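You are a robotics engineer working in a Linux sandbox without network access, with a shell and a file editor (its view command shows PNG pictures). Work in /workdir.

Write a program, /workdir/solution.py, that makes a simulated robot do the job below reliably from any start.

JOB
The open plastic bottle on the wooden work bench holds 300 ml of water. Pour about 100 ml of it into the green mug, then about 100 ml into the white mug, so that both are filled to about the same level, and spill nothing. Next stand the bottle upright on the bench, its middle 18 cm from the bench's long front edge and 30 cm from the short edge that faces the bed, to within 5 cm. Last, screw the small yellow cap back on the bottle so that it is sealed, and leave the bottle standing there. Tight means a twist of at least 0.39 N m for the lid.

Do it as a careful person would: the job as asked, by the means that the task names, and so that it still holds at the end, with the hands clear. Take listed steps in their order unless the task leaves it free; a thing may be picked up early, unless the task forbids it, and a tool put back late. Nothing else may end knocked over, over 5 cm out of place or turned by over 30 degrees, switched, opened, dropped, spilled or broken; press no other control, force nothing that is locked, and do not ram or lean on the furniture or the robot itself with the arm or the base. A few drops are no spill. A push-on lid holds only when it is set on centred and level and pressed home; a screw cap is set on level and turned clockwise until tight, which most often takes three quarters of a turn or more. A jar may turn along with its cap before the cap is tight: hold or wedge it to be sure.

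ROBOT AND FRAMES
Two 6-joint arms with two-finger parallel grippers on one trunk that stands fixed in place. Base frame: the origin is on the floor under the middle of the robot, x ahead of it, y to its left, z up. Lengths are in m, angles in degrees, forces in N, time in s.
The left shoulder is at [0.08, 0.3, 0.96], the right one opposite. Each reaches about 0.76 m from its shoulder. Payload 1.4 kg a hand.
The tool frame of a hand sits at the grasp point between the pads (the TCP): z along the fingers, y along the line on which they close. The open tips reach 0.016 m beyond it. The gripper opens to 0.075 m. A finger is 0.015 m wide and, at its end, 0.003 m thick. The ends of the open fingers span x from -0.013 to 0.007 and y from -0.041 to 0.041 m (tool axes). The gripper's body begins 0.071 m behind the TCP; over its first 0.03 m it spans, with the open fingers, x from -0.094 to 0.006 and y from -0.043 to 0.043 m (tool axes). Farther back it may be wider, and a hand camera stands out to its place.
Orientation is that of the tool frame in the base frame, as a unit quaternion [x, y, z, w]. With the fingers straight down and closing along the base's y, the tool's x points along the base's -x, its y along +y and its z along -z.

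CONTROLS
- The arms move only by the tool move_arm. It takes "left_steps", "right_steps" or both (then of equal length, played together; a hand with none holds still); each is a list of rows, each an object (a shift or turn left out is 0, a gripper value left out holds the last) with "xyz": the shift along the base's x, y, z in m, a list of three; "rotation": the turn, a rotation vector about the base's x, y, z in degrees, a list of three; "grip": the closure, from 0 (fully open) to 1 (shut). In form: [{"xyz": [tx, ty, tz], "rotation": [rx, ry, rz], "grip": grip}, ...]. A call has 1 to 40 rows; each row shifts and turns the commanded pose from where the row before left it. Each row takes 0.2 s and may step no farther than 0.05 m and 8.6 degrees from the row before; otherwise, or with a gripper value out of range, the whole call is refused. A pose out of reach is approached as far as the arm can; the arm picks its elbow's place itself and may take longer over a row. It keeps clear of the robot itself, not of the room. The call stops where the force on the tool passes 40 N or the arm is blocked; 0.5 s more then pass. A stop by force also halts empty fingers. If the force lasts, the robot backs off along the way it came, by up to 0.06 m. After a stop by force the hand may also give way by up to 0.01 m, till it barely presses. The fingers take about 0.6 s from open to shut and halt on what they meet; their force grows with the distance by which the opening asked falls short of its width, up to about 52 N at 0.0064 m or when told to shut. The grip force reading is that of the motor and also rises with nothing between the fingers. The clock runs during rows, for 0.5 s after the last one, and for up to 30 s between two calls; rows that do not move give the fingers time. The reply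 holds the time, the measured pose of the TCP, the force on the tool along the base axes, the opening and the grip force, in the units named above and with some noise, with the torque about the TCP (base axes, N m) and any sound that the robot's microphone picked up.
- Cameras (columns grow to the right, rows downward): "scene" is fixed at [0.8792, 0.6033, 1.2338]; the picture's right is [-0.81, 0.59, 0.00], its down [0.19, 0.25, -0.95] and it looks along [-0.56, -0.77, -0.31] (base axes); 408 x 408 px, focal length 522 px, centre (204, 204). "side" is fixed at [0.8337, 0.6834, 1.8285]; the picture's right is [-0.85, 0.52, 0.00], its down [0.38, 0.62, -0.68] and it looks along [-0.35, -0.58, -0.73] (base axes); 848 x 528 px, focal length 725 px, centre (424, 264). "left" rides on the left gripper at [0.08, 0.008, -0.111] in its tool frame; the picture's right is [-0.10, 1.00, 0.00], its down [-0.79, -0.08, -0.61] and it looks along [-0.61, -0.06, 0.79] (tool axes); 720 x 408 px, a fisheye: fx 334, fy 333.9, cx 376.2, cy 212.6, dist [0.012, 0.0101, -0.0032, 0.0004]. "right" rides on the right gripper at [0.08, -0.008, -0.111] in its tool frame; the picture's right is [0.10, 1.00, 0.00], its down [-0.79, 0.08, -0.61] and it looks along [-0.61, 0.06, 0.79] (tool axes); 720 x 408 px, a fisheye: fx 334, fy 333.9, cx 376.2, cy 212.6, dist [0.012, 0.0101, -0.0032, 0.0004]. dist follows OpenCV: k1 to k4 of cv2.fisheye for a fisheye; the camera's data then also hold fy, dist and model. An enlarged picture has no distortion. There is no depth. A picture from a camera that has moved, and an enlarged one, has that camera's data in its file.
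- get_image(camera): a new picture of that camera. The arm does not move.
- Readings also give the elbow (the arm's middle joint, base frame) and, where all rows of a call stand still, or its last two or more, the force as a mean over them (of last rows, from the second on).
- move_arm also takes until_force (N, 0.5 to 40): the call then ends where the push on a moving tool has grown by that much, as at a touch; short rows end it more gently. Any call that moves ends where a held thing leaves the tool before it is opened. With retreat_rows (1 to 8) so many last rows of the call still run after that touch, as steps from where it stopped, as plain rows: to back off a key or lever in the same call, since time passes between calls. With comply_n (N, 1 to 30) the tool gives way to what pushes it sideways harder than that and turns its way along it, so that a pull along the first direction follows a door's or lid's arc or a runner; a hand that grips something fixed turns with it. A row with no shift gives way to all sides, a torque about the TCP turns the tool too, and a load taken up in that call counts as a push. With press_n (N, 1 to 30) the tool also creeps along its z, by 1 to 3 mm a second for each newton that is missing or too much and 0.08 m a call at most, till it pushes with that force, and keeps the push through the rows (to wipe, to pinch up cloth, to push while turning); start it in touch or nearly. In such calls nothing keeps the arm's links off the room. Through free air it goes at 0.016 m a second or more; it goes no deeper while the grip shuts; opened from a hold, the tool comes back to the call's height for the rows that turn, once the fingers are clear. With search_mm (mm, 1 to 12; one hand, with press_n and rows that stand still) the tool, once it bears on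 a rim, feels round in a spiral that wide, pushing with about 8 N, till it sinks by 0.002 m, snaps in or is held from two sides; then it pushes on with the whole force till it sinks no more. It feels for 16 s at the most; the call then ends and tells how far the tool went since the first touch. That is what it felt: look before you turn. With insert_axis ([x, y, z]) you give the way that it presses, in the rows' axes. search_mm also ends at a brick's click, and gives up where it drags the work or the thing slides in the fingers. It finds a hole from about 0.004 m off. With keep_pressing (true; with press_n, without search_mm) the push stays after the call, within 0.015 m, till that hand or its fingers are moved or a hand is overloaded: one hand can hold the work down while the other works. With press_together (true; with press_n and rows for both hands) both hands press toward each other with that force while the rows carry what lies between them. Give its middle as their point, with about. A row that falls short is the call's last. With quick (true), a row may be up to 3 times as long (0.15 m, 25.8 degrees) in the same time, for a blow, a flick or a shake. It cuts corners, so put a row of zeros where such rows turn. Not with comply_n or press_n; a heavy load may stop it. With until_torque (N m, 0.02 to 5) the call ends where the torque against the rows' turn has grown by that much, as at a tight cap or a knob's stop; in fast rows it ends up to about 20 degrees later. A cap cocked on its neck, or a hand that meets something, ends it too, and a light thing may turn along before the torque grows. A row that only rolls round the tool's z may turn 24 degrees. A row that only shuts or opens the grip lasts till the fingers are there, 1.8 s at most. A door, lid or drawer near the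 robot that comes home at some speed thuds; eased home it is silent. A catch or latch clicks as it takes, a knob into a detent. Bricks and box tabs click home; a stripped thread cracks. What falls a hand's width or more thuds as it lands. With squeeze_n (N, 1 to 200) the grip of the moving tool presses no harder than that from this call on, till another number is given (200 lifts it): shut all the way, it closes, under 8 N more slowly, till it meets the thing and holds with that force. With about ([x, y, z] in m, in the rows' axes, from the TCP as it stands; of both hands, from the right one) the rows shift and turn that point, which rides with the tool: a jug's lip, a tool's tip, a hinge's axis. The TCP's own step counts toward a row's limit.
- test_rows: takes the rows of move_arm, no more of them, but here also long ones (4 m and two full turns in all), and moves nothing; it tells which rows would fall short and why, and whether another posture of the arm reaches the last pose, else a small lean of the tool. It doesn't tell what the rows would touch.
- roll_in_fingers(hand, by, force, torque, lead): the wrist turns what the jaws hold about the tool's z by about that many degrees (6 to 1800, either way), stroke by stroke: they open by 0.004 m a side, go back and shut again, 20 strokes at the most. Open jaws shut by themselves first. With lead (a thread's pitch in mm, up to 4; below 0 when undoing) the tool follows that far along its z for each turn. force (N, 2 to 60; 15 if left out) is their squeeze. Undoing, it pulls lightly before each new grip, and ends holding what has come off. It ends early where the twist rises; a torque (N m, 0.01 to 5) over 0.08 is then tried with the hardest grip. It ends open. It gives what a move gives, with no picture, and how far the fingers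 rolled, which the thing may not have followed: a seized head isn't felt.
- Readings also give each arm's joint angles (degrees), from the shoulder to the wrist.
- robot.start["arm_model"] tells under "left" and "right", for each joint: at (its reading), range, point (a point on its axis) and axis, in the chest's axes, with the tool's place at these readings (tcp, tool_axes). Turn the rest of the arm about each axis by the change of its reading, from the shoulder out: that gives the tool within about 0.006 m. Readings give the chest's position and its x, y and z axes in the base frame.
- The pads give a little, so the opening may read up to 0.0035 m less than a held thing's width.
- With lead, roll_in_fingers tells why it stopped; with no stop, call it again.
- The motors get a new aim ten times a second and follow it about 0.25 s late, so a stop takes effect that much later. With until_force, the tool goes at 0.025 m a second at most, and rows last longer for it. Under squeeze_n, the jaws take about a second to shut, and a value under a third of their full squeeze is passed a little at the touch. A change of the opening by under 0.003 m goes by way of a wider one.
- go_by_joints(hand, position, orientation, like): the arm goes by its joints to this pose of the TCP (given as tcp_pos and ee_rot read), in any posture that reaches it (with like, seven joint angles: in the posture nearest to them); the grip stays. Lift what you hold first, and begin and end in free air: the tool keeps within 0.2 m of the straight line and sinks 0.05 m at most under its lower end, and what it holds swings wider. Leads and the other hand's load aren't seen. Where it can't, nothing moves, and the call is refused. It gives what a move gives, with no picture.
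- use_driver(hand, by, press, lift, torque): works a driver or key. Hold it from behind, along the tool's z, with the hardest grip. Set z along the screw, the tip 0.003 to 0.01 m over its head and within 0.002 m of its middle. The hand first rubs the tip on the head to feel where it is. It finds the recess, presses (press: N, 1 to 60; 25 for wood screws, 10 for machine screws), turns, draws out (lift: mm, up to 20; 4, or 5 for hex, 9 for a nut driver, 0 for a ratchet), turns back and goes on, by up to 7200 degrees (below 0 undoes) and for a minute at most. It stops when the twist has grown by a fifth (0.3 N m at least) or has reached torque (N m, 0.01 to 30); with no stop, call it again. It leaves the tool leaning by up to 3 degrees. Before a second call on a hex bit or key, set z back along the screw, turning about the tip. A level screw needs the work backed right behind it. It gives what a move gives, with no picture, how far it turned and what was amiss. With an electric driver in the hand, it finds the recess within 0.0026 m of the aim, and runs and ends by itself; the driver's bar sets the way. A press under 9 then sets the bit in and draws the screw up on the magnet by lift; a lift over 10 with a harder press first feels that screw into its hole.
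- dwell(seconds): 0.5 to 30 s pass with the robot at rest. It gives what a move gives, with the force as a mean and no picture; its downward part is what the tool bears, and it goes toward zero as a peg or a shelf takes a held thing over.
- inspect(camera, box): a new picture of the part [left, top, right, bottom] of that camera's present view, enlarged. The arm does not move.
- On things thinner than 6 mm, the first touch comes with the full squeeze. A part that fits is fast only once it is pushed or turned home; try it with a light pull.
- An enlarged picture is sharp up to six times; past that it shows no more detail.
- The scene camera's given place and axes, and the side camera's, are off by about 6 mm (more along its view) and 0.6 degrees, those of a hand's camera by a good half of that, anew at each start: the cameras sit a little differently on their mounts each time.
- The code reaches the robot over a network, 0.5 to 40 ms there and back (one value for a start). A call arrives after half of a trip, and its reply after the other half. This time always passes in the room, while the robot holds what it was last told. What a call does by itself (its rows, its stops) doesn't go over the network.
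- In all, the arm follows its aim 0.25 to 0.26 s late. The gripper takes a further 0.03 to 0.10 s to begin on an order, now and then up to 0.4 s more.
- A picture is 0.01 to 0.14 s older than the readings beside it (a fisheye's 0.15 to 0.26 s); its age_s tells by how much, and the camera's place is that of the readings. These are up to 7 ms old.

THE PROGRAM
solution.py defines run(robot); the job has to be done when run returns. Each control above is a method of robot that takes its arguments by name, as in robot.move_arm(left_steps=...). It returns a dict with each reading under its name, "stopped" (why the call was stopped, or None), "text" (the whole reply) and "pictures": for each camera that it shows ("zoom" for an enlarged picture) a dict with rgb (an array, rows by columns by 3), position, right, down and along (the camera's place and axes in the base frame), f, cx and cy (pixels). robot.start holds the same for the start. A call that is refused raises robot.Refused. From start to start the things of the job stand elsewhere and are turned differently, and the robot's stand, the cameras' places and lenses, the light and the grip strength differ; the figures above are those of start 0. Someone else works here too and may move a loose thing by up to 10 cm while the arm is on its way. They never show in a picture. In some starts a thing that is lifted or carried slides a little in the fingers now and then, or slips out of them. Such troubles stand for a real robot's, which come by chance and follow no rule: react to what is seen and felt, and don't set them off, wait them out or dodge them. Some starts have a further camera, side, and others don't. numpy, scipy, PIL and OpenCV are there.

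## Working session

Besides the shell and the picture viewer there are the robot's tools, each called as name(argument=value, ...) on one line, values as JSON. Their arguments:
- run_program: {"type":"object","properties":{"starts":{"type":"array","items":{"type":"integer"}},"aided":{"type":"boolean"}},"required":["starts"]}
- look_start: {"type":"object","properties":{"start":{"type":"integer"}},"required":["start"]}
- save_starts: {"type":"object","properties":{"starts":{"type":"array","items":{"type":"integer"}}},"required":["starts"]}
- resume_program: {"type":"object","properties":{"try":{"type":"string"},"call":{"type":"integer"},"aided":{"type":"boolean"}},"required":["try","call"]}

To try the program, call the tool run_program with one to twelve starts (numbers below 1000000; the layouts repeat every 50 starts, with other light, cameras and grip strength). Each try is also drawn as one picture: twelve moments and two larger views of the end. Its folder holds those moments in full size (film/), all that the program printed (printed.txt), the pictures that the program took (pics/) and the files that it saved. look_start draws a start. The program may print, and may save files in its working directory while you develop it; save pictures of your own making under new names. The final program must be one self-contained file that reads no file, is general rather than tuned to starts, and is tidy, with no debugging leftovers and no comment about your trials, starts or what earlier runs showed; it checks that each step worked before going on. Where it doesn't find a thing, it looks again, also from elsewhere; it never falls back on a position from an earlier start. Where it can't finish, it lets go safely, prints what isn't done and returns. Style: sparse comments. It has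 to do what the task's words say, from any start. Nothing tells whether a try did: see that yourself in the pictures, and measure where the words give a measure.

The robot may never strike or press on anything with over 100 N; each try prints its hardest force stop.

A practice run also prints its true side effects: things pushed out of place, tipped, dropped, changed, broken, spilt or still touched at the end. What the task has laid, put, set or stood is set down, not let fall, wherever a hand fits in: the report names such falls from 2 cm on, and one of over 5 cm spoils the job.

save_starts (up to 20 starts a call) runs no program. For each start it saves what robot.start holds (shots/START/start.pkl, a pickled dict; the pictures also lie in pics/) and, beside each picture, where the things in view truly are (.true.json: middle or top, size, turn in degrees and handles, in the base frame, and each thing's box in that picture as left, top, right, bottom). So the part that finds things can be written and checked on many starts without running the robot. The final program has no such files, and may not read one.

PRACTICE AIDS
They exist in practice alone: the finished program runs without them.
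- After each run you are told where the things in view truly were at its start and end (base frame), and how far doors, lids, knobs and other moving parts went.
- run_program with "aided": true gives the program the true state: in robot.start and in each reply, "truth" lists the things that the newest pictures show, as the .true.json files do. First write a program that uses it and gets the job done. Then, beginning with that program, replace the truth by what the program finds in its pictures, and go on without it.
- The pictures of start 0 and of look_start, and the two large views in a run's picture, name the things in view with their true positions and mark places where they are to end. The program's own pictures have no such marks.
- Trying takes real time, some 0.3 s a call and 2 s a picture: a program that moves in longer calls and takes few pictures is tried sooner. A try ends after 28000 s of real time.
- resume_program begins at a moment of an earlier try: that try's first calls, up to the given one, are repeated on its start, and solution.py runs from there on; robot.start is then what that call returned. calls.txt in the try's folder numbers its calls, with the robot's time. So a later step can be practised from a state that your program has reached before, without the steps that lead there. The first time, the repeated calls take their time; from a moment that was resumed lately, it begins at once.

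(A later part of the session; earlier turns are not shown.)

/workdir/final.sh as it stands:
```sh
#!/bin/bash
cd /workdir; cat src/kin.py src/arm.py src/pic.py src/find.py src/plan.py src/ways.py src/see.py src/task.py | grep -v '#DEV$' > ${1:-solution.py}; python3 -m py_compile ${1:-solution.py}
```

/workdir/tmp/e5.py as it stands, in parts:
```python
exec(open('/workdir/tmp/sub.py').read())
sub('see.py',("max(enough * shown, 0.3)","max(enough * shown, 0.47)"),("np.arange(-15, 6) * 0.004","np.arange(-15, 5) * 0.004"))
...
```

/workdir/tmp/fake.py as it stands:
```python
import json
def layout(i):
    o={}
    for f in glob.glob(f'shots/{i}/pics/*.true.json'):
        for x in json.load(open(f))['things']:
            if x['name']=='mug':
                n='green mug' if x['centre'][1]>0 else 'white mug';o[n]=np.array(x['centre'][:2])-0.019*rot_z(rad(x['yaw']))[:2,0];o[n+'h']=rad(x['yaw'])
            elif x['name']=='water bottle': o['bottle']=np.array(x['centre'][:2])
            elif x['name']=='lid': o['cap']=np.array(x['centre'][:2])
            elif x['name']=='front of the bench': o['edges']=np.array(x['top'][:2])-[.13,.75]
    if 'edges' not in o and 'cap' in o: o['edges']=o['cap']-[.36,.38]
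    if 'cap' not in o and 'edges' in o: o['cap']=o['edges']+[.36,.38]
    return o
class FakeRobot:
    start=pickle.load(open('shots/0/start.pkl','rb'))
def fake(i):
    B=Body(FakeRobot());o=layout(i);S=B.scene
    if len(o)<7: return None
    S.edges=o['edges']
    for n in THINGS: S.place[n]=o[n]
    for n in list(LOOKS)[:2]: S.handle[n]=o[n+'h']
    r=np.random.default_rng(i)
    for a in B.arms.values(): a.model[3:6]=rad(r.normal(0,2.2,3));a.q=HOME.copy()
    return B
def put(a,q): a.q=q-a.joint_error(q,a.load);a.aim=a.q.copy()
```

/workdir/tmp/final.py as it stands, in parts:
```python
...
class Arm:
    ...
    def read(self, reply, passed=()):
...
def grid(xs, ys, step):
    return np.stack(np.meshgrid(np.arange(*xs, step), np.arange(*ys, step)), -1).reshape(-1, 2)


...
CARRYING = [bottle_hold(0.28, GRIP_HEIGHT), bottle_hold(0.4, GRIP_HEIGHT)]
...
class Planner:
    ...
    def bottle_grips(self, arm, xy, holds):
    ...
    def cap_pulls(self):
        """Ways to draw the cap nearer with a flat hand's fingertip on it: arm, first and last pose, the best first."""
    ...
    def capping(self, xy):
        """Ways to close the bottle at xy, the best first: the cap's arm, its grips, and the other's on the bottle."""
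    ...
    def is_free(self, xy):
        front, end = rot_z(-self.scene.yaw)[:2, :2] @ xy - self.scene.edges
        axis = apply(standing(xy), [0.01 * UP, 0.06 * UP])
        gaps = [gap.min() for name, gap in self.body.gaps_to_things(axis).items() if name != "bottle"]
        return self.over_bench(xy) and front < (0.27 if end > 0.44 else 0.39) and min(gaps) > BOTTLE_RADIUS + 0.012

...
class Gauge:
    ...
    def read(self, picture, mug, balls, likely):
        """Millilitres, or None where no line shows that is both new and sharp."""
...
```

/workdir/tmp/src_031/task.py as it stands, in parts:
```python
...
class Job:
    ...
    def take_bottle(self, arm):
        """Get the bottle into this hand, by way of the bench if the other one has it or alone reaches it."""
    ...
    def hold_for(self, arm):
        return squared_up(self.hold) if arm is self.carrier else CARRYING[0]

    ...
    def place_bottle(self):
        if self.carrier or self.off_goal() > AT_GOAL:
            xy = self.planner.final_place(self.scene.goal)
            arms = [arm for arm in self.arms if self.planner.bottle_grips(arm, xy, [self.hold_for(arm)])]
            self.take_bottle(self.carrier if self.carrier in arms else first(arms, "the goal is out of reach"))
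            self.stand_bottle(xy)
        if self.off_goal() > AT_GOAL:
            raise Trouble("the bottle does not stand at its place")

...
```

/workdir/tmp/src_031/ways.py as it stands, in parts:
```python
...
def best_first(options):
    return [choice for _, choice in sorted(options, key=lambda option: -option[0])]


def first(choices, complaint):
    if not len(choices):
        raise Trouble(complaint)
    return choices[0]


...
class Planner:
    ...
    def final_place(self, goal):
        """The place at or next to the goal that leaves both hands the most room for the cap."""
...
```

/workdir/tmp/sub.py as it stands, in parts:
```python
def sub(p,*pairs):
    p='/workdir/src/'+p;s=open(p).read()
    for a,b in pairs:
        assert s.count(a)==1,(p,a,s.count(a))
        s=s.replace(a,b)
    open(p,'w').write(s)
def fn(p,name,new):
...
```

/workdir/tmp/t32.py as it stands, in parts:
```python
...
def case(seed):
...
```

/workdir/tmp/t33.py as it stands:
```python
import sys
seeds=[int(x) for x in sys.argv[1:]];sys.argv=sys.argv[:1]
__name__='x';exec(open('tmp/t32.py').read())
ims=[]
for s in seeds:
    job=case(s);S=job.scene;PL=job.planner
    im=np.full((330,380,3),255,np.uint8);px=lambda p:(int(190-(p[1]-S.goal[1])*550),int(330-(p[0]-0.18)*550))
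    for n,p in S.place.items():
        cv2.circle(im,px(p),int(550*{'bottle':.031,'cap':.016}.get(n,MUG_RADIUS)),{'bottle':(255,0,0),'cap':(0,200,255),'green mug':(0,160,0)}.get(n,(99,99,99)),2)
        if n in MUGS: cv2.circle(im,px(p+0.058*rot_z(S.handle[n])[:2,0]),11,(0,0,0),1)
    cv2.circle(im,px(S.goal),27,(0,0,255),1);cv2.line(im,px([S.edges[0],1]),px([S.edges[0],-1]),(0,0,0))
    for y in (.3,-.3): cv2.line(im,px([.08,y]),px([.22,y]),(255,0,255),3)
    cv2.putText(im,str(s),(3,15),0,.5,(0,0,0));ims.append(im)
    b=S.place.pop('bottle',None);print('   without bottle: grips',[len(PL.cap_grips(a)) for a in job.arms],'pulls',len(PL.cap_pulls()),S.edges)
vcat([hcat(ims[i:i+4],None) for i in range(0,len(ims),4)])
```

View /workdir/tmp/m.png

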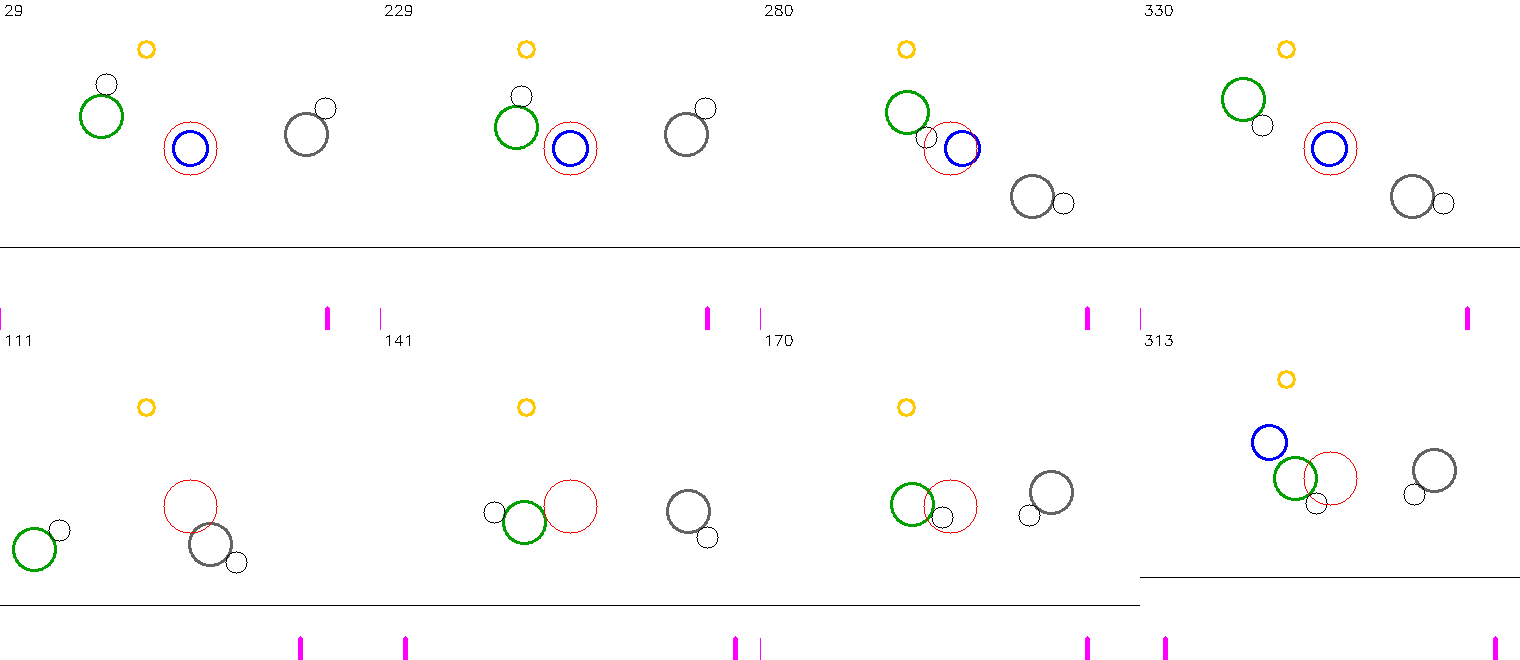

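```bash
cd /workdir && cat > tmp/t34.py <<'EOF'
import sys
seeds=[int(x) for x in sys.argv[1:]];sys.argv=sys.argv[:1]
__name__='x';exec(open('tmp/t32.py').read())
for s in seeds:
    job=case(s);S=job.scene;PL=job.planner
    for sh in sorted(grid((-0.036, 0.037), (-0.036, 0.037), 0.012), key=np.linalg.norm):
        if np.linalg.norm(sh)>0.037: continue
        xy=S.place['bottle']=S.goal+sh
        if not PL.is_free(xy): continue
        g=[[len(PL.bottle_grips(a,xy,[h])) for h in CARRYING] for a in job.arms];p=len(PL.cap_pulls());c=len(PL.capping(xy))
        if np.sum(g) and (c or (p and s in(29,330,229,280))): print('   ',sh,g,'pulls',p,'capping',c)
EOF
(python3 tmp/t34.py 29 330 > tmp/o0.txt & python3 tmp/t34.py 111 141 > tmp/o1.txt; wait); cat tmp/o0.txt tmp/o1.txt
```

```text
29 FAIL r92 <green mug g17> P P gap27 ['no pull.'] 9s
    [-0.012  0.   ] [[12, 12], [12, 13]] pulls 1 capping 0
    [-0.024  0.   ] [[12, 12], [12, 13]] pulls 3 capping 0
    [-0.024 -0.012] [[12, 12], [12, 13]] pulls 1 capping 0
    [-0.024  0.012] [[12, 12], [12, 13]] pulls 2 capping 0
    [-0.024 -0.024] [[12, 12], [12, 13]] pulls 1 capping 0
    [-0.036  0.   ] [[12, 12], [12, 13]] pulls 6 capping 0
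330 FAIL r92 P <green mug g18> l92 P gap14 ['no pull.'] 9s
    [-0.012  0.   ] [[12, 12], [9, 11]] pulls 1 capping 0
    [-0.024  0.   ] [[12, 12], [9, 10]] pulls 2 capping 0
    [-0.024 -0.012] [[12, 12], [8, 10]] pulls 1 capping 0
    [-0.024 -0.024] [[12, 12], [7, 9]] pulls 1 capping 0
    [-0.036  0.   ] [[13, 14], [9, 10]] pulls 3 capping 0
111 FAIL <white mug g8> r92 P P gap32 ['the goal is out of reach.'] 15s
    [0.012 0.   ] [[0, 2], [0, 0]] pulls 43 capping 1
    [0.    0.012] [[0, 2], [0, 0]] pulls 42 capping 1
    [0.012 0.012] [[2, 4], [0, 1]] pulls 37 capping 1
    [0.    0.024] [[2, 3], [0, 1]] pulls 34 capping 1
    [-0.012  0.024] [[1, 2], [0, 0]] pulls 39 capping 1
    [0.024 0.012] [[3, 10], [0, 10]] pulls 34 capping 1
    [0.012 0.024] [[5, 7], [0, 6]] pulls 29 capping 1
    [0.024 0.024] [[4, 9], [0, 9]] pulls 27 capping 1
    [0.036 0.   ] [[5, 9], [0, 9]] pulls 39 capping 1
    [0.    0.036] [[4, 8], [0, 5]] pulls 29 capping 1
141 FAIL <green mug g9> r92 P l92 P gap32 ['the goal is out of reach.'] 15s
    [0. 0.] [[0, 1], [0, 3]] pulls 0 capping 1
    [ 0.    -0.012] [[1, 4], [6, 6]] pulls 0 capping 1
    [-0.012  0.   ] [[0, 1], [1, 3]] pulls 0 capping 1
    [0.012 0.   ] [[0, 1], [1, 3]] pulls 0 capping 1
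    [-0.012 -0.012] [[0, 4], [4, 6]] pulls 0 capping 1
    [ 0.012 -0.012] [[2, 6], [6, 9]] pulls 0 capping 1
    [ 0.    -0.024] [[3, 8], [8, 11]] pulls 1 capping 1
    [0.024 0.   ] [[0, 2], [3, 5]] pulls 0 capping 1
    [-0.012 -0.024] [[4, 9], [8, 11]] pulls 1 capping 1
    [-0.024 -0.012] [[0, 3], [4, 6]] pulls 1 capping 1
    [ 0.012 -0.024] [[3, 9], [6, 10]] pulls 0 capping 1
    [ 0.024 -0.012] [[2, 7], [5, 10]] pulls 0 capping 1
    [0.024 0.012] [[0, 0], [0, 1]] pulls 0 capping 1
    [-0.024 -0.024] [[4, 9], [9, 11]] pulls 1 capping 1
    [ 0.024 -0.024] [[6, 7], [8, 10]] pulls 0 capping 1
    [ 0.    -0.036] [[7, 8], [9, 11]] pulls 2 capping 1
    [0.036 0.   ] [[1, 7], [4, 10]] pulls 0 capping 1
```

```bash
cd /workdir && python3 - <<'EOF'
exec(open('/workdir/tmp/sub.py').read())
fn('ways.py','final_place','''    def final_place(self, holds):
        """The place at or next to the goal that leaves the most room for the cap, and the arms that reach it."""
        options, known = [], dict(self.scene.place)
        for shift in sorted(grid((-0.036, 0.037), (-0.036, 0.037), 0.012), key=np.linalg.norm):
            xy = self.scene.place["bottle"] = self.scene.goal + shift
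            free = np.linalg.norm(shift) < 0.037 and self.is_free(xy)
            arms = [arm for arm, hold in holds if free and self.bottle_grips(arm, xy, [hold])]
            if arms:
                count = max([len(way[1]) for way in self.capping(xy)] + [0]) if "cap" in known else 8
                merit = 20 + min(count, 6) if count else 3 * min(len(self.cap_pulls()), 3)
                options.append((merit - 200 * np.linalg.norm(shift), (xy, arms)))
                if count >= 4:
                    break
        self.scene.place = known
        return first(best_first(options), "the bottle's place is blocked")
''')
sub('task.py',('''            xy = self.planner.final_place(self.scene.goal)
            arms = [arm for arm in self.arms if self.planner.bottle_grips(arm, xy, [self.hold_for(arm)])]
            self.take_bottle(self.carrier if self.carrier in arms else first(arms, "the goal is out of reach"))
''','''            xy, arms = self.planner.final_place([(arm, self.hold_for(arm)) for arm in self.arms])
            self.take_bottle(self.carrier if self.carrier in arms else arms[0])
'''))
EOF
diff -r tmp/src_031 src; grep -n final_place src/* ; (python3 tmp/t33.py 29 330 > tmp/o0.txt & python3 tmp/t33.py 111 141 > tmp/o1.txt; wait); cat tmp/o0.txt tmp/o1.txt
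```

```text
diff -r tmp/src_031/task.py src/task.py
268,270c268,269
<             xy = self.planner.final_place(self.scene.goal)
<             arms = [arm for arm in self.arms if self.planner.bottle_grips(arm, xy, [self.hold_for(arm)])]
<             self.take_bottle(self.carrier if self.carrier in arms else first(arms, "the goal is out of reach"))
---
>             xy, arms = self.planner.final_place([(arm, self.hold_for(arm)) for arm in self.arms])
>             self.take_bottle(self.carrier if self.carrier in arms else arms[0])
diff -r tmp/src_031/ways.py src/ways.py
200,201c200,201
<     def final_place(self, goal):
<         """The place at or next to the goal that leaves both hands the most room for the cap."""
---
>     def final_place(self, holds):
>         """The place at or next to the goal that leaves the most room for the cap, and the arms that reach it."""
204,205c204,207
<             xy = self.scene.place["bottle"] = goal + shift
<             if np.linalg.norm(shift) < 0.037 and self.is_free(xy):
---
>             xy = self.scene.place["bottle"] = self.scene.goal + shift
>             free = np.linalg.norm(shift) < 0.037 and self.is_free(xy)
>             arms = [arm for arm, hold in holds if free and self.bottle_grips(arm, xy, [hold])]
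>             if arms:
207c209,210
<                 options.append((min(count, 6) + 10 * (count > 0) - 200 * np.linalg.norm(shift), xy))
---
>                 merit = 20 + min(count, 6) if count else 3 * min(len(self.cap_pulls()), 3)
>                 options.append((merit - 200 * np.linalg.norm(shift), (xy, arms)))
211c214
<         return first(best_first(options), "the bottle's place is not free")
---
>         return first(best_first(options), "the bottle's place is blocked")
src/task.py:268:            xy, arms = self.planner.final_place([(arm, self.hold_for(arm)) for arm in self.arms])
src/ways.py:200:    def final_place(self, holds):
29 FAIL r92 <green mug g17> P P gap27 ['no pull.'] 13s
   without bottle: grips [0, 0] pulls 23 [ 0.33 -0.35]
330 ok r92 P <green mug g18> l92 P pull l72 gap14 [] 13s
   without bottle: grips [5, 63] pulls 23 [ 0.33 -0.35]
111 ok <white mug g8> r92 P P l92 l72 gap18 [] 8s
   without bottle: grips [113, 166] pulls 142 [ 0.28 -0.4 ]
141 ok <green mug g9> r92 P l92 P r72 gap19 [] 11s
   without bottle: grips [140, 28] pulls 23 [ 0.28 -0.3 ]
```

```bash
cd /workdir && cp solution.py tmp/solution_031.py && ./final.sh tmp/final.py; python3 tmp/lint.py | tail -1; ./final.sh && cp -r src tmp/src_032 && cp tmp/mc0.txt tmp/mc_031.txt; (nohup python3 tmp/t32.py 102 1 420 > tmp/mc0.txt 2>&1 &) ; (nohup python3 tmp/t32.py 0 1 200 x > tmp/mc1.txt 2>&1 &) ; for n in 19890 10551 3244 12206 17963 14024 3791 5180 14328 11081 10457 13516; do ls -d runs/*start$n shots/$n 2>/dev/null; done
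```

```text
2023 lines; docstrings 83 comments 9 long 0
```

run_program(starts=[19890,10551,3244,12206,17963,14024,3791,5180,14328,11081,10457,13516])

```text
start 19890: the program ran to its end; ended at 513 s after 440 calls; force stops 0; side effects: none; picture: runs/033_start19890/film.png
truly, at the start (base frame, m): water bottle middle [0.526, -0.029, 0.866], turned -147.0 degrees; mug middle [0.429, 0.278, 0.807], turned 46.0 degrees; mug middle [0.561, -0.158, 0.807], turned -130.0 degrees; front of the bench top [0.46, 0.5, 0.76], turned -90.0 degrees; right bench drawer middle [0.578, 0.279, 0.646], slid to 0.0 (shut 0.0, open 0.39); purple sleep mask middle [0.701, 0.33, 0.763], its own corners [[0.669, 0.405, 0.763], [0.641, 0.274, 0.763], [0.728, 0.258, 0.763], [0.755, 0.385, 0.763]], 91% lying open; lid middle [0.69, 0.13, 0.766], turned -90.0 degrees; purple sleep mask middle [0.696, 0.6, 0.763], its own corners [[0.64, 0.66, 0.763], [0.659, 0.528, 0.763], [0.746, 0.541, 0.763], [0.728, 0.67, 0.763]], 91% lying open
truly, at the end (base frame, m): water bottle middle [0.51, 0.047, 0.866], turned -101.0 degrees; mug middle [0.429, 0.278, 0.807], turned 46.0 degrees; mug middle [0.565, -0.158, 0.807], turned -126.0 degrees; front of the bench top [0.46, 0.5, 0.76], turned -90.0 degrees; lid middle [0.51, 0.047, 0.97], turned -37.0 degrees
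truly, parts that move: right bench drawer slides from 0 (shut) to 390 (open) mm: 0 at the start, 0 to 0 on the way, 0 at the end; upper mask drawer slides from 0 (shut) to 170 (open) mm: 0 at the start, 0 to 0 on the way, 0 at the end; lower mask drawer slides from 0 (shut) to 170 (open) mm: 0 at the start, 0 to 0 on the way, 0 at the end
The green mug holds about 100 ml, going by its waterline.
Trouble: the bottle has slipped in the fingers.
The white mug holds about 97 ml, going by its waterline.
The cap is tight, at a twist of about 0.72 N m.
The bottle stands 0.3 cm from its place.

start 10551: the program ran to its end; ended at 499 s after 447 calls; force stops 0; side effects: none; picture: runs/033_start10551/film.png
truly, at the start (base frame, m): water bottle middle [0.532, -0.145, 0.866], turned -133.0 degrees; mug middle [0.347, 0.26, 0.807], turned 139.0 degrees; mug middle [0.414, -0.229, 0.807], turned -94.0 degrees; front of the bench top [0.41, 0.4, 0.76], turned -90.0 degrees; purple sleep mask middle [0.651, 0.23, 0.763], its own corners [[0.619, 0.305, 0.763], [0.591, 0.174, 0.763], [0.678, 0.158, 0.763], [0.705, 0.285, 0.763]], 91% lying open; purple sleep mask middle [0.646, 0.5, 0.763], its own corners [[0.59, 0.56, 0.763], [0.609, 0.428, 0.763], [0.696, 0.441, 0.763], [0.678, 0.57, 0.763]], 91% lying open; lid middle [0.64, 0.03, 0.766], turned -90.0 degrees; blue sleep mask middle [0.798, 0.167, 0.768], its own corners [[0.847, 0.169, 0.763], [0.847, 0.169, 0.768], [0.762, 0.19, 0.768], [0.762, 0.191, 0.763]], 46% lying open
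truly, at the end (base frame, m): water bottle middle [0.467, -0.048, 0.866], turned -61.0 degrees; mug middle [0.347, 0.26, 0.807], turned 139.0 degrees; mug middle [0.414, -0.229, 0.807], turned -94.0 degrees; front of the bench top [0.41, 0.4, 0.76], turned -90.0 degrees; lid middle [0.467, -0.048, 0.97], turned -34.0 degrees
truly, parts that move: upper mask drawer slides from 0 (shut) to 170 (open) mm: 0 at the start, 0 to 0 on the way, 0 at the end; lower mask drawer slides from 0 (shut) to 170 (open) mm: 0 at the start, 0 to 0 on the way, 0 at the end
The green mug holds about 100 ml, going by its waterline.
The white mug holds about 98 ml, going by its waterline.
The cap is tight, at a twist of about 0.68 N m.
The bottle stands 0.5 cm from its place.

start 3244: the program ran to its end; ended at 491 s after 472 calls; force stops 0; side effects: none; picture: runs/033_start3244/film.png
truly, at the start (base frame, m): water bottle middle [0.511, 0.029, 0.866], turned -33.0 degrees; mug middle [0.46, 0.262, 0.807], turned -151.0 degrees; mug middle [0.583, -0.254, 0.807], turned -42.0 degrees; front of the bench top [0.46, 0.4, 0.76], turned -90.0 degrees; purple sleep mask middle [0.701, 0.23, 0.763], its own corners [[0.669, 0.305, 0.763], [0.641, 0.174, 0.763], [0.728, 0.158, 0.763], [0.755, 0.285, 0.763]], 91% lying open; purple sleep mask middle [0.696, 0.5, 0.763], its own corners [[0.64, 0.56, 0.763], [0.659, 0.428, 0.763], [0.746, 0.441, 0.763], [0.728, 0.57, 0.763]], 91% lying open; lid middle [0.69, 0.03, 0.766], turned -90.0 degrees
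truly, at the end (base frame, m): water bottle middle [0.515, -0.054, 0.866], turned -55.0 degrees; mug middle [0.46, 0.262, 0.807], turned -150.0 degrees; mug middle [0.583, -0.254, 0.807], turned -41.0 degrees; front of the bench top [0.46, 0.4, 0.76], turned -90.0 degrees; lid middle [0.515, -0.054, 0.97], turned -22.0 degrees
truly, parts that move: right bench drawer slides from 0 (shut) to 390 (open) mm: 0 at the start, 0 to 0 on the way, 0 at the end; upper mask drawer slides from 0 (shut) to 170 (open) mm: 0 at the start, 0 to 0 on the way, 0 at the end; lower mask drawer slides from 0 (shut) to 170 (open) mm: 0 at the start, 0 to 0 on the way, 0 at the end
The green mug holds about 102 ml, going by its waterline.
The white mug holds about 106 ml, going by its waterline.
The cap is tight, at a twist of about 0.70 N m.
The bottle stands 0.6 cm from its place.

start 12206: the program ran to its end; ended at 483 s after 468 calls; force stops 0; side effects: none; picture: runs/033_start12206/film.png
truly, at the start (base frame, m): water bottle middle [0.562, -0.09, 0.866], turned -98.0 degrees; mug middle [0.544, 0.26, 0.807], turned -158.0 degrees; mug middle [0.545, -0.225, 0.807], turned 74.0 degrees; front of the bench top [0.46, 0.45, 0.76], turned -90.0 degrees; right bench drawer middle [0.578, 0.229, 0.646], slid to 0.0 (shut 0.0, open 0.39); purple sleep mask middle [0.701, 0.28, 0.763], its own corners [[0.669, 0.355, 0.763], [0.641, 0.224, 0.763], [0.728, 0.208, 0.763], [0.755, 0.335, 0.763]], 91% lying open; lid middle [0.69, 0.08, 0.766], turned -90.0 degrees; purple sleep mask middle [0.696, 0.55, 0.763], its own corners [[0.64, 0.61, 0.763], [0.659, 0.478, 0.763], [0.746, 0.491, 0.763], [0.728, 0.62, 0.763]], 91% lying open
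truly, at the end (base frame, m): water bottle middle [0.514, -0.001, 0.866], turned -81.0 degrees; mug middle [0.544, 0.26, 0.807], turned -158.0 degrees; mug middle [0.545, -0.225, 0.807], turned 74.0 degrees; front of the bench top [0.46, 0.45, 0.76], turned -90.0 degrees; lid middle [0.514, -0.001, 0.97], turned -29.0 degrees
truly, parts that move: right bench drawer slides from 0 (shut) to 390 (open) mm: 0 at the start, 0 to 0 on the way, 0 at the end; upper mask drawer slides from 0 (shut) to 170 (open) mm: 0 at the start, 0 to 0 on the way, 0 at the end; lower mask drawer slides from 0 (shut) to 170 (open) mm: 0 at the start, 0 to 0 on the way, 0 at the end; left bench drawer slides from 0 (shut) to 390 (open) mm: 0 at the start, 0 to 0 on the way, 0 at the end
The green mug holds about 106 ml, going by its waterline.
The white mug holds about 99 ml, going by its waterline.
The cap is tight, at a twist of about 0.74 N m.
The bottle stands 0.8 cm from its place.

start 17963: the program ran to its end; ended at 433 s after 401 calls; force stops 0; side effects: none; picture: runs/033_start17963/film.png
truly, at the start (base frame, m): water bottle middle [0.575, 0.11, 0.866], turned 3.0 degrees; mug middle [0.443, 0.111, 0.807], turned -139.0 degrees; mug middle [0.51, -0.178, 0.807], turned 140.0 degrees; front of the bench top [0.46, 0.45, 0.76], turned -90.0 degrees; purple sleep mask middle [0.701, 0.28, 0.763], its own corners [[0.669, 0.355, 0.763], [0.641, 0.224, 0.763], [0.728, 0.208, 0.763], [0.755, 0.335, 0.763]], 91% lying open; lid middle [0.69, 0.08, 0.766], turned -90.0 degrees; purple sleep mask middle [0.696, 0.55, 0.763], its own corners [[0.64, 0.61, 0.763], [0.659, 0.478, 0.763], [0.746, 0.491, 0.763], [0.728, 0.62, 0.763]], 91% lying open
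truly, at the end (base frame, m): water bottle middle [0.515, 0.007, 0.866], turned -72.0 degrees; mug middle [0.443, 0.111, 0.807], turned -139.0 degrees; mug middle [0.51, -0.178, 0.807], turned 140.0 degrees; front of the bench top [0.46, 0.45, 0.76], turned -90.0 degrees; lid middle [0.515, 0.007, 0.97], turned -25.0 degrees
truly, parts that move: upper mask drawer slides from 0 (shut) to 170 (open) mm: 0 at the start, 0 to 0 on the way, 0 at the end; right bench drawer slides from 0 (shut) to 390 (open) mm: 0 at the start, 0 to 0 on the way, 0 at the end; lower mask drawer slides from 0 (shut) to 170 (open) mm: 0 at the start, 0 to 0 on the way, 0 at the end
The green mug holds about 100 ml, going by its waterline.
The white mug holds about 99 ml, going by its waterline.
The cap is tight, at a twist of about 0.79 N m.
The bottle stands 0.7 cm from its place.

start 14024: the program ran to its end; ended at 117 s after 101 calls; force stops 0; side effects: water bottle tipped; water bottle is still touched; mug is still touched; picture: runs/033_start14024/film.png
truly, at the start (base frame, m): water bottle middle [0.523, 0.121, 0.866], turned -115.0 degrees; mug middle [0.443, 0.281, 0.807], turned 30.0 degrees; mug middle [0.449, -0.146, 0.807], turned -97.0 degrees; front of the bench top [0.41, 0.5, 0.76], turned -90.0 degrees; right bench drawer middle [0.528, 0.279, 0.646], slid to 0.0 (shut 0.0, open 0.39); purple sleep mask middle [0.651, 0.33, 0.763], its own corners [[0.619, 0.405, 0.763], [0.591, 0.274, 0.763], [0.678, 0.258, 0.763], [0.705, 0.385, 0.763]], 91% lying open; lid middle [0.64, 0.13, 0.766], turned -90.0 degrees; purple sleep mask middle [0.646, 0.6, 0.763], its own corners [[0.59, 0.66, 0.763], [0.609, 0.528, 0.763], [0.696, 0.541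, 0.763], [0.678, 0.67, 0.763]], 91% lying open; blue sleep mask middle [0.798, 0.267, 0.768], its own corners [[0.847, 0.269, 0.763], [0.847, 0.269, 0.768], [0.762, 0.29, 0.768], [0.762, 0.291, 0.763]], 46% lying open
truly, at the end (base frame, m): water bottle middle [0.503, 0.179, 0.875], turned -132.0 degrees; mug middle [0.444, 0.281, 0.807], turned 31.0 degrees; mug middle [0.449, -0.146, 0.807], turned -97.0 degrees; front of the bench top [0.41, 0.5, 0.76], turned -90.0 degrees; lid middle [0.64, 0.13, 0.766], turned -90.0 degrees; purple sleep mask middle [0.651, 0.33, 0.763], its own corners [[0.619, 0.405, 0.763], [0.591, 0.274, 0.763], [0.678, 0.258, 0.763], [0.705, 0.385, 0.763]], 91% lying open; right bench drawer middle [0.528, 0.279, 0.646], slid to 0.0 (shut 0.0, open 0.39); blue sleep mask middle [0.798, 0.267, 0.768], its own corners [[0.847, 0.269, 0.763], [0.847, 0.269, 0.768], [0.762, 0.29, 0.768], [0.762, 0.291, 0.763]], 46% lying open
truly, parts that move: right bench drawer slides from 0 (shut) to 390 (open) mm: 0 at the start, 0 to 0 on the way, 0 at the end; upper mask drawer slides from 0 (shut) to 170 (open) mm: 0 at the start, 0 to 0 on the way, 0 at the end; lower mask drawer slides from 0 (shut) to 170 (open) mm: 0 at the start, 0 to 0 on the way, 0 at the end
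Trouble: the right arm has no way there.
Trouble: the bottle has slipped in the fingers.
Trouble: the right arm has no way there.
Trouble: the bottle has slipped in the fingers.
Trouble: the right arm has no way there.
Trouble: the bottle has slipped in the fingers.
Trouble: the right arm has no way there.
Trouble: the bottle has slipped in the fingers.
Trouble: the right arm has no way there.
Trouble: the bottle has slipped in the fingers.
Trouble: the right arm has no way there.
Trouble: the bottle has slipped in the fingers.
Giving up: the bottle has slipped in the fingers. Not done: pour into the green mug, pour into the white mug, stand the bottle at its place, screw the cap on.

start 3791: the program ran to its end; ended at 447 s after 394 calls; force stops 0; side effects: none; picture: runs/033_start3791/film.png
truly, at the start (base frame, m): water bottle middle [0.502, -0.081, 0.866], turned -81.0 degrees; mug middle [0.489, 0.137, 0.807], turned 71.0 degrees; mug middle [0.434, -0.227, 0.807], turned -143.0 degrees; front of the bench top [0.41, 0.45, 0.76], turned -90.0 degrees; purple sleep mask middle [0.651, 0.28, 0.763], its own corners [[0.619, 0.355, 0.763], [0.591, 0.224, 0.763], [0.678, 0.208, 0.763], [0.705, 0.335, 0.763]], 91% lying open; lid middle [0.64, 0.08, 0.766], turned -90.0 degrees; purple sleep mask middle [0.646, 0.55, 0.763], its own corners [[0.59, 0.61, 0.763], [0.609, 0.478, 0.763], [0.696, 0.491, 0.763], [0.678, 0.62, 0.763]], 91% lying open; blue sleep mask middle [0.798, 0.217, 0.768], its own corners [[0.847, 0.219, 0.763], [0.847, 0.219, 0.768], [0.762, 0.24, 0.768], [0.762, 0.241, 0.763]], 46% lying open
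truly, at the end (base frame, m): water bottle middle [0.466, 0.001, 0.866], turned -66.0 degrees; mug middle [0.489, 0.137, 0.807], turned 71.0 degrees; mug middle [0.434, -0.227, 0.807], turned -143.0 degrees; front of the bench top [0.41, 0.45, 0.76], turned -90.0 degrees; lid middle [0.466, 0.001, 0.97], turned -2.0 degrees
truly, parts that move: right bench drawer slides from 0 (shut) to 390 (open) mm: 0 at the start, 0 to 0 on the way, 0 at the end; upper mask drawer slides from 0 (shut) to 170 (open) mm: 0 at the start, 0 to 0 on the way, 0 at the end; lower mask drawer slides from 0 (shut) to 170 (open) mm: 0 at the start, 0 to 0 on the way, 0 at the end
The green mug holds about 97 ml, going by its waterline.
The white mug holds about 103 ml, going by its waterline.
The cap is tight, at a twist of about 0.73 N m.
The bottle stands 0.6 cm from its place.

start 5180: the program ran to its end; ended at 447 s after 404 calls; force stops 0; side effects: none; picture: runs/033_start5180/film.png
truly, at the start (base frame, m): water bottle middle [0.542, -0.155, 0.866], turned -15.0 degrees; mug middle [0.531, 0.071, 0.807], turned -144.0 degrees; mug middle [0.418, -0.219, 0.807], turned -103.0 degrees; front of the bench top [0.46, 0.4, 0.76], turned -90.0 degrees; purple sleep mask middle [0.701, 0.23, 0.763], its own corners [[0.669, 0.305, 0.763], [0.641, 0.174, 0.763], [0.728, 0.158, 0.763], [0.755, 0.285, 0.763]], 91% lying open; purple sleep mask middle [0.696, 0.5, 0.763], its own corners [[0.64, 0.56, 0.763], [0.659, 0.428, 0.763], [0.746, 0.441, 0.763], [0.728, 0.57, 0.763]], 91% lying open; lid middle [0.69, 0.03, 0.766], turned -90.0 degrees
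truly, at the end (base frame, m): water bottle middle [0.521, -0.05, 0.866], turned 4.0 degrees; mug middle [0.531, 0.071, 0.807], turned -144.0 degrees; mug middle [0.418, -0.219, 0.807], turned -103.0 degrees; front of the bench top [0.46, 0.4, 0.76], turned -90.0 degrees; lid middle [0.521, -0.05, 0.97], turned 20.0 degrees
truly, parts that move: right bench drawer slides from 0 (shut) to 390 (open) mm: 0 at the start, 0 to 0 on the way, 0 at the end; upper mask drawer slides from 0 (shut) to 170 (open) mm: 0 at the start, 0 to 0 on the way, 0 at the end; lower mask drawer slides from 0 (shut) to 170 (open) mm: 0 at the start, 0 to 0 on the way, 0 at the end
The green mug holds about 100 ml, going by its waterline.
The white mug holds about 100 ml, going by its waterline.
The cap is tight, at a twist of about 0.72 N m.
The bottle stands 1.0 cm from its place.

start 14328: the program ran to its end; ended at 446 s after 396 calls; force stops 0; side effects: none; picture: runs/033_start14328/film.png
truly, at the start (base frame, m): water bottle middle [0.496, 0.074, 0.866], turned 10.0 degrees; mug middle [0.527, 0.247, 0.807], turned 87.0 degrees; mug middle [0.57, -0.111, 0.807], turned -82.0 degrees; front of the bench top [0.46, 0.45, 0.76], turned -90.0 degrees; purple sleep mask middle [0.701, 0.28, 0.763], its own corners [[0.669, 0.355, 0.763], [0.641, 0.224, 0.763], [0.728, 0.208, 0.763], [0.755, 0.335, 0.763]], 91% lying open; lid middle [0.69, 0.08, 0.766], turned -90.0 degrees; purple sleep mask middle [0.696, 0.55, 0.763], its own corners [[0.64, 0.61, 0.763], [0.659, 0.478, 0.763], [0.746, 0.491, 0.763], [0.728, 0.62, 0.763]], 91% lying open
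truly, at the end (base frame, m): water bottle middle [0.512, 0.004, 0.866], turned 9.0 degrees; mug middle [0.527, 0.247, 0.807], turned 87.0 degrees; mug middle [0.57, -0.111, 0.807], turned -82.0 degrees; front of the bench top [0.46, 0.45, 0.76], turned -90.0 degrees; lid middle [0.512, 0.004, 0.97], turned -36.0 degrees
truly, parts that move: right bench drawer slides from 0 (shut) to 390 (open) mm: 0 at the start, 0 to 0 on the way, 0 at the end; upper mask drawer slides from 0 (shut) to 170 (open) mm: 0 at the start, 0 to 0 on the way, 0 at the end; lower mask drawer slides from 0 (shut) to 170 (open) mm: 0 at the start, 0 to 0 on the way, 0 at the end
Trouble: the bottle has slipped in the fingers.
The green mug holds about 101 ml, going by its waterline.
The white mug holds about 101 ml, going by its waterline.
The cap is tight, at a twist of about 0.72 N m.
The bottle stands 0.3 cm from its place.

start 11081: the program ran to its end; ended at 455 s after 424 calls; force stops 0; side effects: none; picture: runs/033_start11081/film.png
truly, at the start (base frame, m): water bottle middle [0.52, -0.052, 0.866], turned 160.0 degrees; mug middle [0.376, 0.184, 0.807], turned 12.0 degrees; mug middle [0.482, -0.262, 0.807], turned -41.0 degrees; front of the bench top [0.41, 0.35, 0.76], turned -90.0 degrees; purple sleep mask middle [0.651, 0.18, 0.763], its own corners [[0.619, 0.255, 0.763], [0.591, 0.124, 0.763], [0.678, 0.108, 0.763], [0.705, 0.235, 0.763]], 91% lying open; purple sleep mask middle [0.646, 0.45, 0.763], its own corners [[0.59, 0.51, 0.763], [0.609, 0.378, 0.763], [0.696, 0.391, 0.763], [0.678, 0.52, 0.763]], 91% lying open; lid middle [0.64, -0.02, 0.766], turned -90.0 degrees
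truly, at the end (base frame, m): water bottle middle [0.467, -0.101, 0.866], turned 158.0 degrees; mug middle [0.376, 0.184, 0.807], turned 12.0 degrees; mug middle [0.482, -0.262, 0.807], turned -41.0 degrees; front of the bench top [0.41, 0.35, 0.76], turned -90.0 degrees; lid middle [0.467, -0.101, 0.97], turned -16.0 degrees
truly, parts that move: upper mask drawer slides from 0 (shut) to 170 (open) mm: 0 at the start, 0 to 0 on the way, 0 at the end; lower mask drawer slides from 0 (shut) to 170 (open) mm: 0 at the start, 0 to 0 on the way, 0 at the end
The green mug holds about 99 ml, going by its waterline.
Trouble: the bottle has slipped in the fingers.
The white mug holds about 98 ml, going by its waterline.
The cap is tight, at a twist of about 0.69 N m.
The bottle stands 0.6 cm from its place.

start 10457: the program ran to its end; ended at 402 s after 370 calls; force stops 0; side effects: none; picture: runs/033_start10457/film.png
truly, at the start (base frame, m): water bottle middle [0.503, 0.07, 0.866], turned 28.0 degrees; mug middle [0.409, 0.211, 0.807], turned 154.0 degrees; mug middle [0.438, -0.195, 0.807], turned -110.0 degrees; front of the bench top [0.41, 0.45, 0.76], turned -90.0 degrees; purple sleep mask middle [0.651, 0.28, 0.763], its own corners [[0.619, 0.355, 0.763], [0.591, 0.224, 0.763], [0.678, 0.208, 0.763], [0.705, 0.335, 0.763]], 91% lying open; lid middle [0.64, 0.08, 0.766], turned -90.0 degrees; purple sleep mask middle [0.646, 0.55, 0.763], its own corners [[0.59, 0.61, 0.763], [0.609, 0.478, 0.763], [0.696, 0.491, 0.763], [0.678, 0.62, 0.763]], 91% lying open; blue sleep mask middle [0.798, 0.217, 0.768], its own corners [[0.847, 0.219, 0.763], [0.847, 0.219, 0.768], [0.762, 0.24, 0.768], [0.762, 0.241, 0.763]], 46%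 lying open
truly, at the end (base frame, m): water bottle middle [0.459, 0.001, 0.866], turned 22.0 degrees; mug middle [0.409, 0.211, 0.807], turned 154.0 degrees; mug middle [0.438, -0.195, 0.807], turned -110.0 degrees; front of the bench top [0.41, 0.45, 0.76], turned -90.0 degrees; lid middle [0.459, 0.001, 0.97], turned -42.0 degrees
truly, parts that move: upper mask drawer slides from 0 (shut) to 170 (open) mm: 0 at the start, 0 to 0 on the way, 0 at the end; lower mask drawer slides from 0 (shut) to 170 (open) mm: 0 at the start, 0 to 0 on the way, 0 at the end
The green mug holds about 97 ml, going by its waterline.
The white mug holds about 95 ml, going by its waterline.
The cap is tight, at a twist of about 0.71 N m.
The bottle stands 0.2 cm from its place.

start 13516: the program ran to its end; ended at 498 s after 431 calls; force stops 0; side effects: none; picture: runs/033_start13516/film.png
truly, at the start (base frame, m): water bottle middle [0.462, 0.057, 0.866], turned -55.0 degrees; mug middle [0.483, 0.246, 0.807], turned 80.0 degrees; mug middle [0.448, -0.198, 0.807], turned -118.0 degrees; front of the bench top [0.36, 0.4, 0.76], turned -90.0 degrees; purple sleep mask middle [0.601, 0.23, 0.763], its own corners [[0.569, 0.305, 0.763], [0.541, 0.174, 0.763], [0.628, 0.158, 0.763], [0.655, 0.285, 0.763]], 91% lying open; purple sleep mask middle [0.596, 0.5, 0.763], its own corners [[0.54, 0.56, 0.763], [0.559, 0.428, 0.763], [0.646, 0.441, 0.763], [0.628, 0.57, 0.763]], 91% lying open; lid middle [0.59, 0.03, 0.766], turned -90.0 degrees; blue sleep mask middle [0.748, 0.167, 0.768], its own corners [[0.797, 0.169, 0.763], [0.797, 0.169, 0.768], [0.712, 0.19, 0.768], [0.712, 0.191, 0.763]], 46% lying open; lint roller middle [0.75,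 0.59, 0.786], turned -86.0 degrees
truly, at the end (base frame, m): water bottle middle [0.413, -0.051, 0.866], turned -13.0 degrees; mug middle [0.483, 0.246, 0.807], turned 80.0 degrees; mug middle [0.448, -0.198, 0.807], turned -118.0 degrees; front of the bench top [0.36, 0.4, 0.76], turned -90.0 degrees; lid middle [0.413, -0.051, 0.97], turned -40.0 degrees; purple sleep mask middle [0.601, 0.23, 0.763], its own corners [[0.569, 0.305, 0.763], [0.541, 0.174, 0.763], [0.628, 0.158, 0.763], [0.655, 0.285, 0.763]], 91% lying open
truly, parts that move: upper mask drawer slides from 0 (shut) to 170 (open) mm: 0 at the start, 0 to 0 on the way, 0 at the end; lower mask drawer slides from 0 (shut) to 170 (open) mm: 0 at the start, 0 to 0 on the way, 0 at the end
Trouble: the bottle has slipped in the fingers.
The green mug holds about 101 ml, going by its waterline.
The white mug holds about 101 ml, going by its waterline.
The cap is tight, at a twist of about 0.74 N m.
The bottle stands 0.5 cm from its place.
```

View /workdir/runs/033_start14024/film.png

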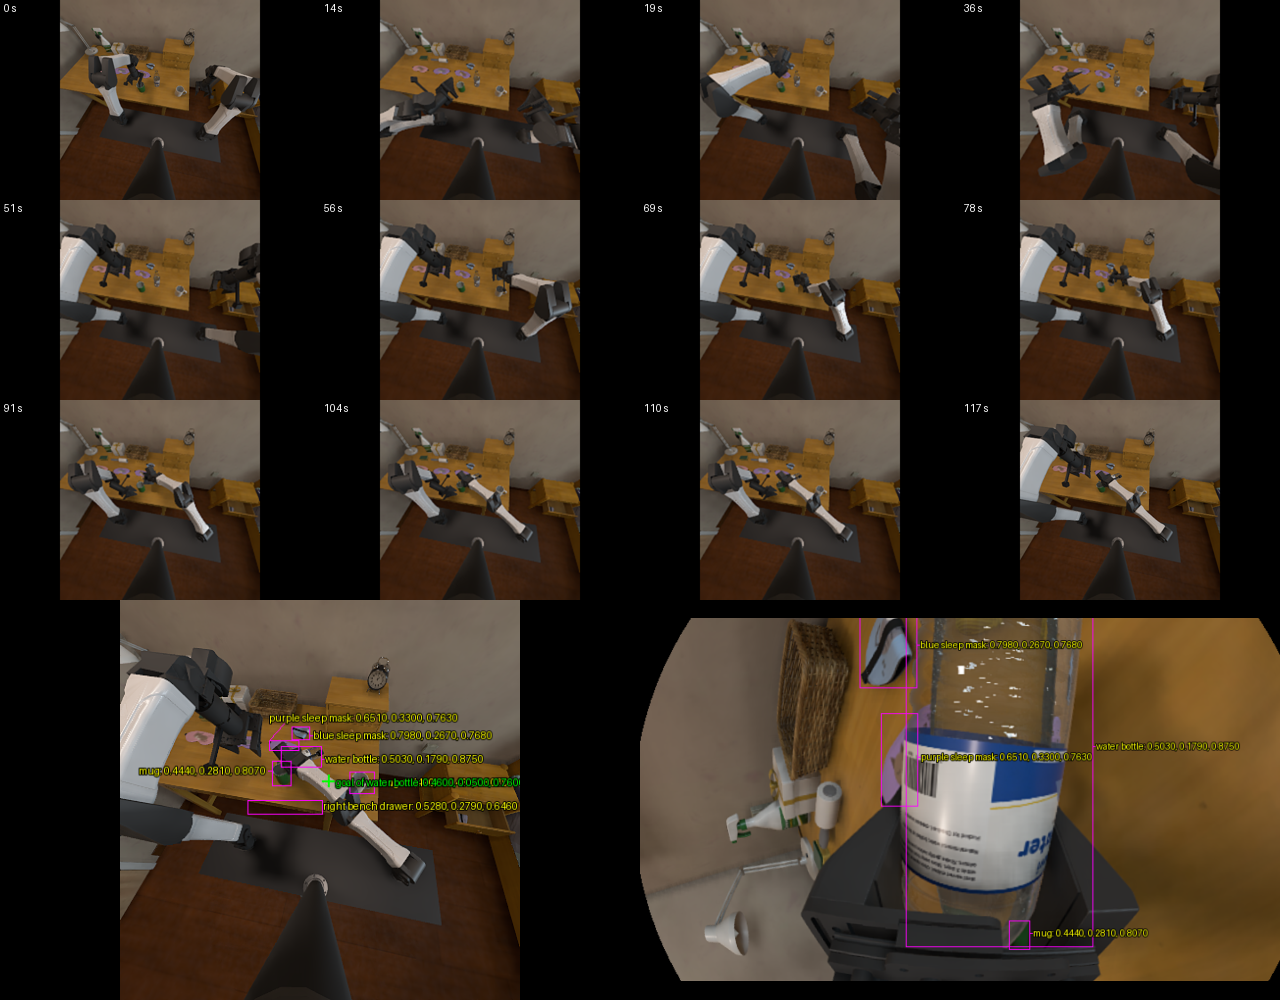

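```bash
cd /workdir; sed -n '28,110p' runs/033_start14024/calls.txt | cut -c1-200; ls runs/033_start14024/pics/*.png | tail -40 | xargs -n1 basename | tr '\n' ' '; wc -l tmp/mc0.txt tmp/mc1.txt; grep -hv '\[\]' tmp/mc0.txt; echo; grep -hv '\[\]' tmp/mc1.txt
```

```text
28 44.9 s get_image
29 50.9 s move_arm
30 53.2 s move_arm
31 53.2 s get_image
32 53.3 s get_image
33 54.7 s move_arm
34 54.7 s get_image
35 54.7 s get_image
36 55.9 s move_arm
37 55.9 s get_image
38 55.9 s get_image
39 57.1 s move_arm
40 57.1 s get_image
41 57.1 s get_image
42 58.4 s move_arm
43 58.4 s get_image
44 58.4 s get_image
45 59.5 s move_arm
46 59.5 s get_image
47 59.5 s get_image
48 60.8 s dwell
49 60.8 s inspect
50 62.9 s move_arm
51 63.6 s move_arm
52 64.6 s dwell
53 64.6 s inspect
54 67.0 s move_arm
55 67.7 s move_arm
56 69.4 s move_arm
57 69.4 s inspect
58 71.7 s move_arm
59 72.4 s move_arm
60 72.5 s inspect
61 77.6 s move_arm
62 77.7 s inspect
63 77.7 s get_image
64 78.7 s move_arm
65 78.7 s inspect
66 78.7 s get_image
67 84.1 s move_arm
68 84.1 s inspect
69 90.6 s move_arm
70 90.6 s inspect
71 90.7 s inspect
72 93.9 s move_arm
73 93.9 s inspect
74 93.9 s inspect
75 95.4 s move_arm
76 95.4 s inspect
77 95.5 s inspect
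78 97.9 s move_arm
79 98.7 s move_arm
80 98.7 s inspect
81 99.4 s move_arm
82 99.5 s inspect
83 100.2 s move_arm
84 100.2 s inspect
85 100.3 s inspect
86 102.0 s move_arm
87 102.0 s inspect
88 102.9 s move_arm
89 102.9 s inspect
90 103.8 s move_arm
91 103.8 s inspect
92 104.7 s move_arm
93 104.7 s inspect
94 104.8 s inspect
95 104.9 s inspect
96 106.0 s inspect
97 107.1 s inspect
98 108.2 s inspect
99 109.2 s inspect
100 110.3 s inspect
101 116.9 s move_arm
041_left.png 042_right.png 044_left.png 045_right.png 048_left.png 049_right.png 051_left.png 052_right.png 054_left.png 055_right.png 057_zoom.png 062_zoom.png 067_zoom.png 070_zoom.png 073_zoom.png 074_left.png 076_zoom.png 077_left.png 080_zoom.png 083_zoom.png 084_zoom.png 086_zoom.png 087_zoom.png 089_zoom.png 090_zoom.png 094_zoom.png 096_zoom.png 098_zoom.png 099_zoom.png 101_zoom.png 103_zoom.png 106_zoom.png 108_zoom.png 109_zoom.png 110_zoom.png 111_zoom.png 112_zoom.png 113_zoom.png 114_zoom.png 115_zoom.png   259 tmp/mc0.txt
  200 tmp/mc1.txt
  459 total
170 FAIL <green mug g7> r92 P P gap14 ["the bottle's place is blocked."] 9s
213 ok r92 <white mug g14> P r92 P r72 gap9 ['this grip gives no way to pour into the white mug.'] 26s
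229 FAIL r92 P P r72 <green mug g10> gap27 ['no pull.'] 8s
280 FAIL r92 P l92 P <green mug g10> gap14 ['no pull.'] 20s
313 FAIL <green mug g6> gap1000 ['the bottle is out of reach.'] 23s

2 FAIL r92 P P l72 <bottle g8> l92 gap11 ['no clear way.'] 77s
41 FAIL r92 P l92 P <cap g18> gap30 ['no pull.'] 19s
179 FAIL r92 P <cap g15> P gap27 ['no pull.'] 20s
```

save_starts(starts=[19890,10551,3244,12206,17963,14024,3791,5180,14328,11081,10457,13516])

```text
shots/19890: start.pkl, pics/000_scene.true.json, pics/000_right.true.json, pics/000_left.true.json, pics/000_side.true.json
shots/10551: start.pkl, pics/000_scene.true.json, pics/000_right.true.json, pics/000_left.true.json, pics/000_side.true.json
shots/3244: start.pkl, pics/000_scene.true.json, pics/000_right.true.json, pics/000_left.true.json, pics/000_side.true.json
shots/12206: start.pkl, pics/000_scene.true.json, pics/000_right.true.json, pics/000_left.true.json, pics/000_side.true.json
shots/17963: start.pkl, pics/000_scene.true.json, pics/000_right.true.json, pics/000_left.true.json, pics/000_side.true.json
shots/14024: start.pkl, pics/000_scene.true.json, pics/000_right.true.json, pics/000_left.true.json, pics/000_side.true.json
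shots/3791: start.pkl, pics/000_scene.true.json, pics/000_right.true.json, pics/000_left.true.json, pics/000_side.true.json
shots/5180: start.pkl, pics/000_scene.true.json, pics/000_right.true.json, pics/000_left.true.json, pics/000_side.true.json
shots/14328: start.pkl, pics/000_scene.true.json, pics/000_right.true.json, pics/000_left.true.json, pics/000_side.true.json
shots/11081: start.pkl, pics/000_scene.true.json, pics/000_right.true.json, pics/000_left.true.json, pics/000_side.true.json
shots/10457: start.pkl, pics/000_scene.true.json, pics/000_right.true.json, pics/000_left.true.json, pics/000_side.true.json
shots/13516: start.pkl, pics/000_scene.true.json, pics/000_right.true.json, pics/000_left.true.json, pics/000_side.true.json
```

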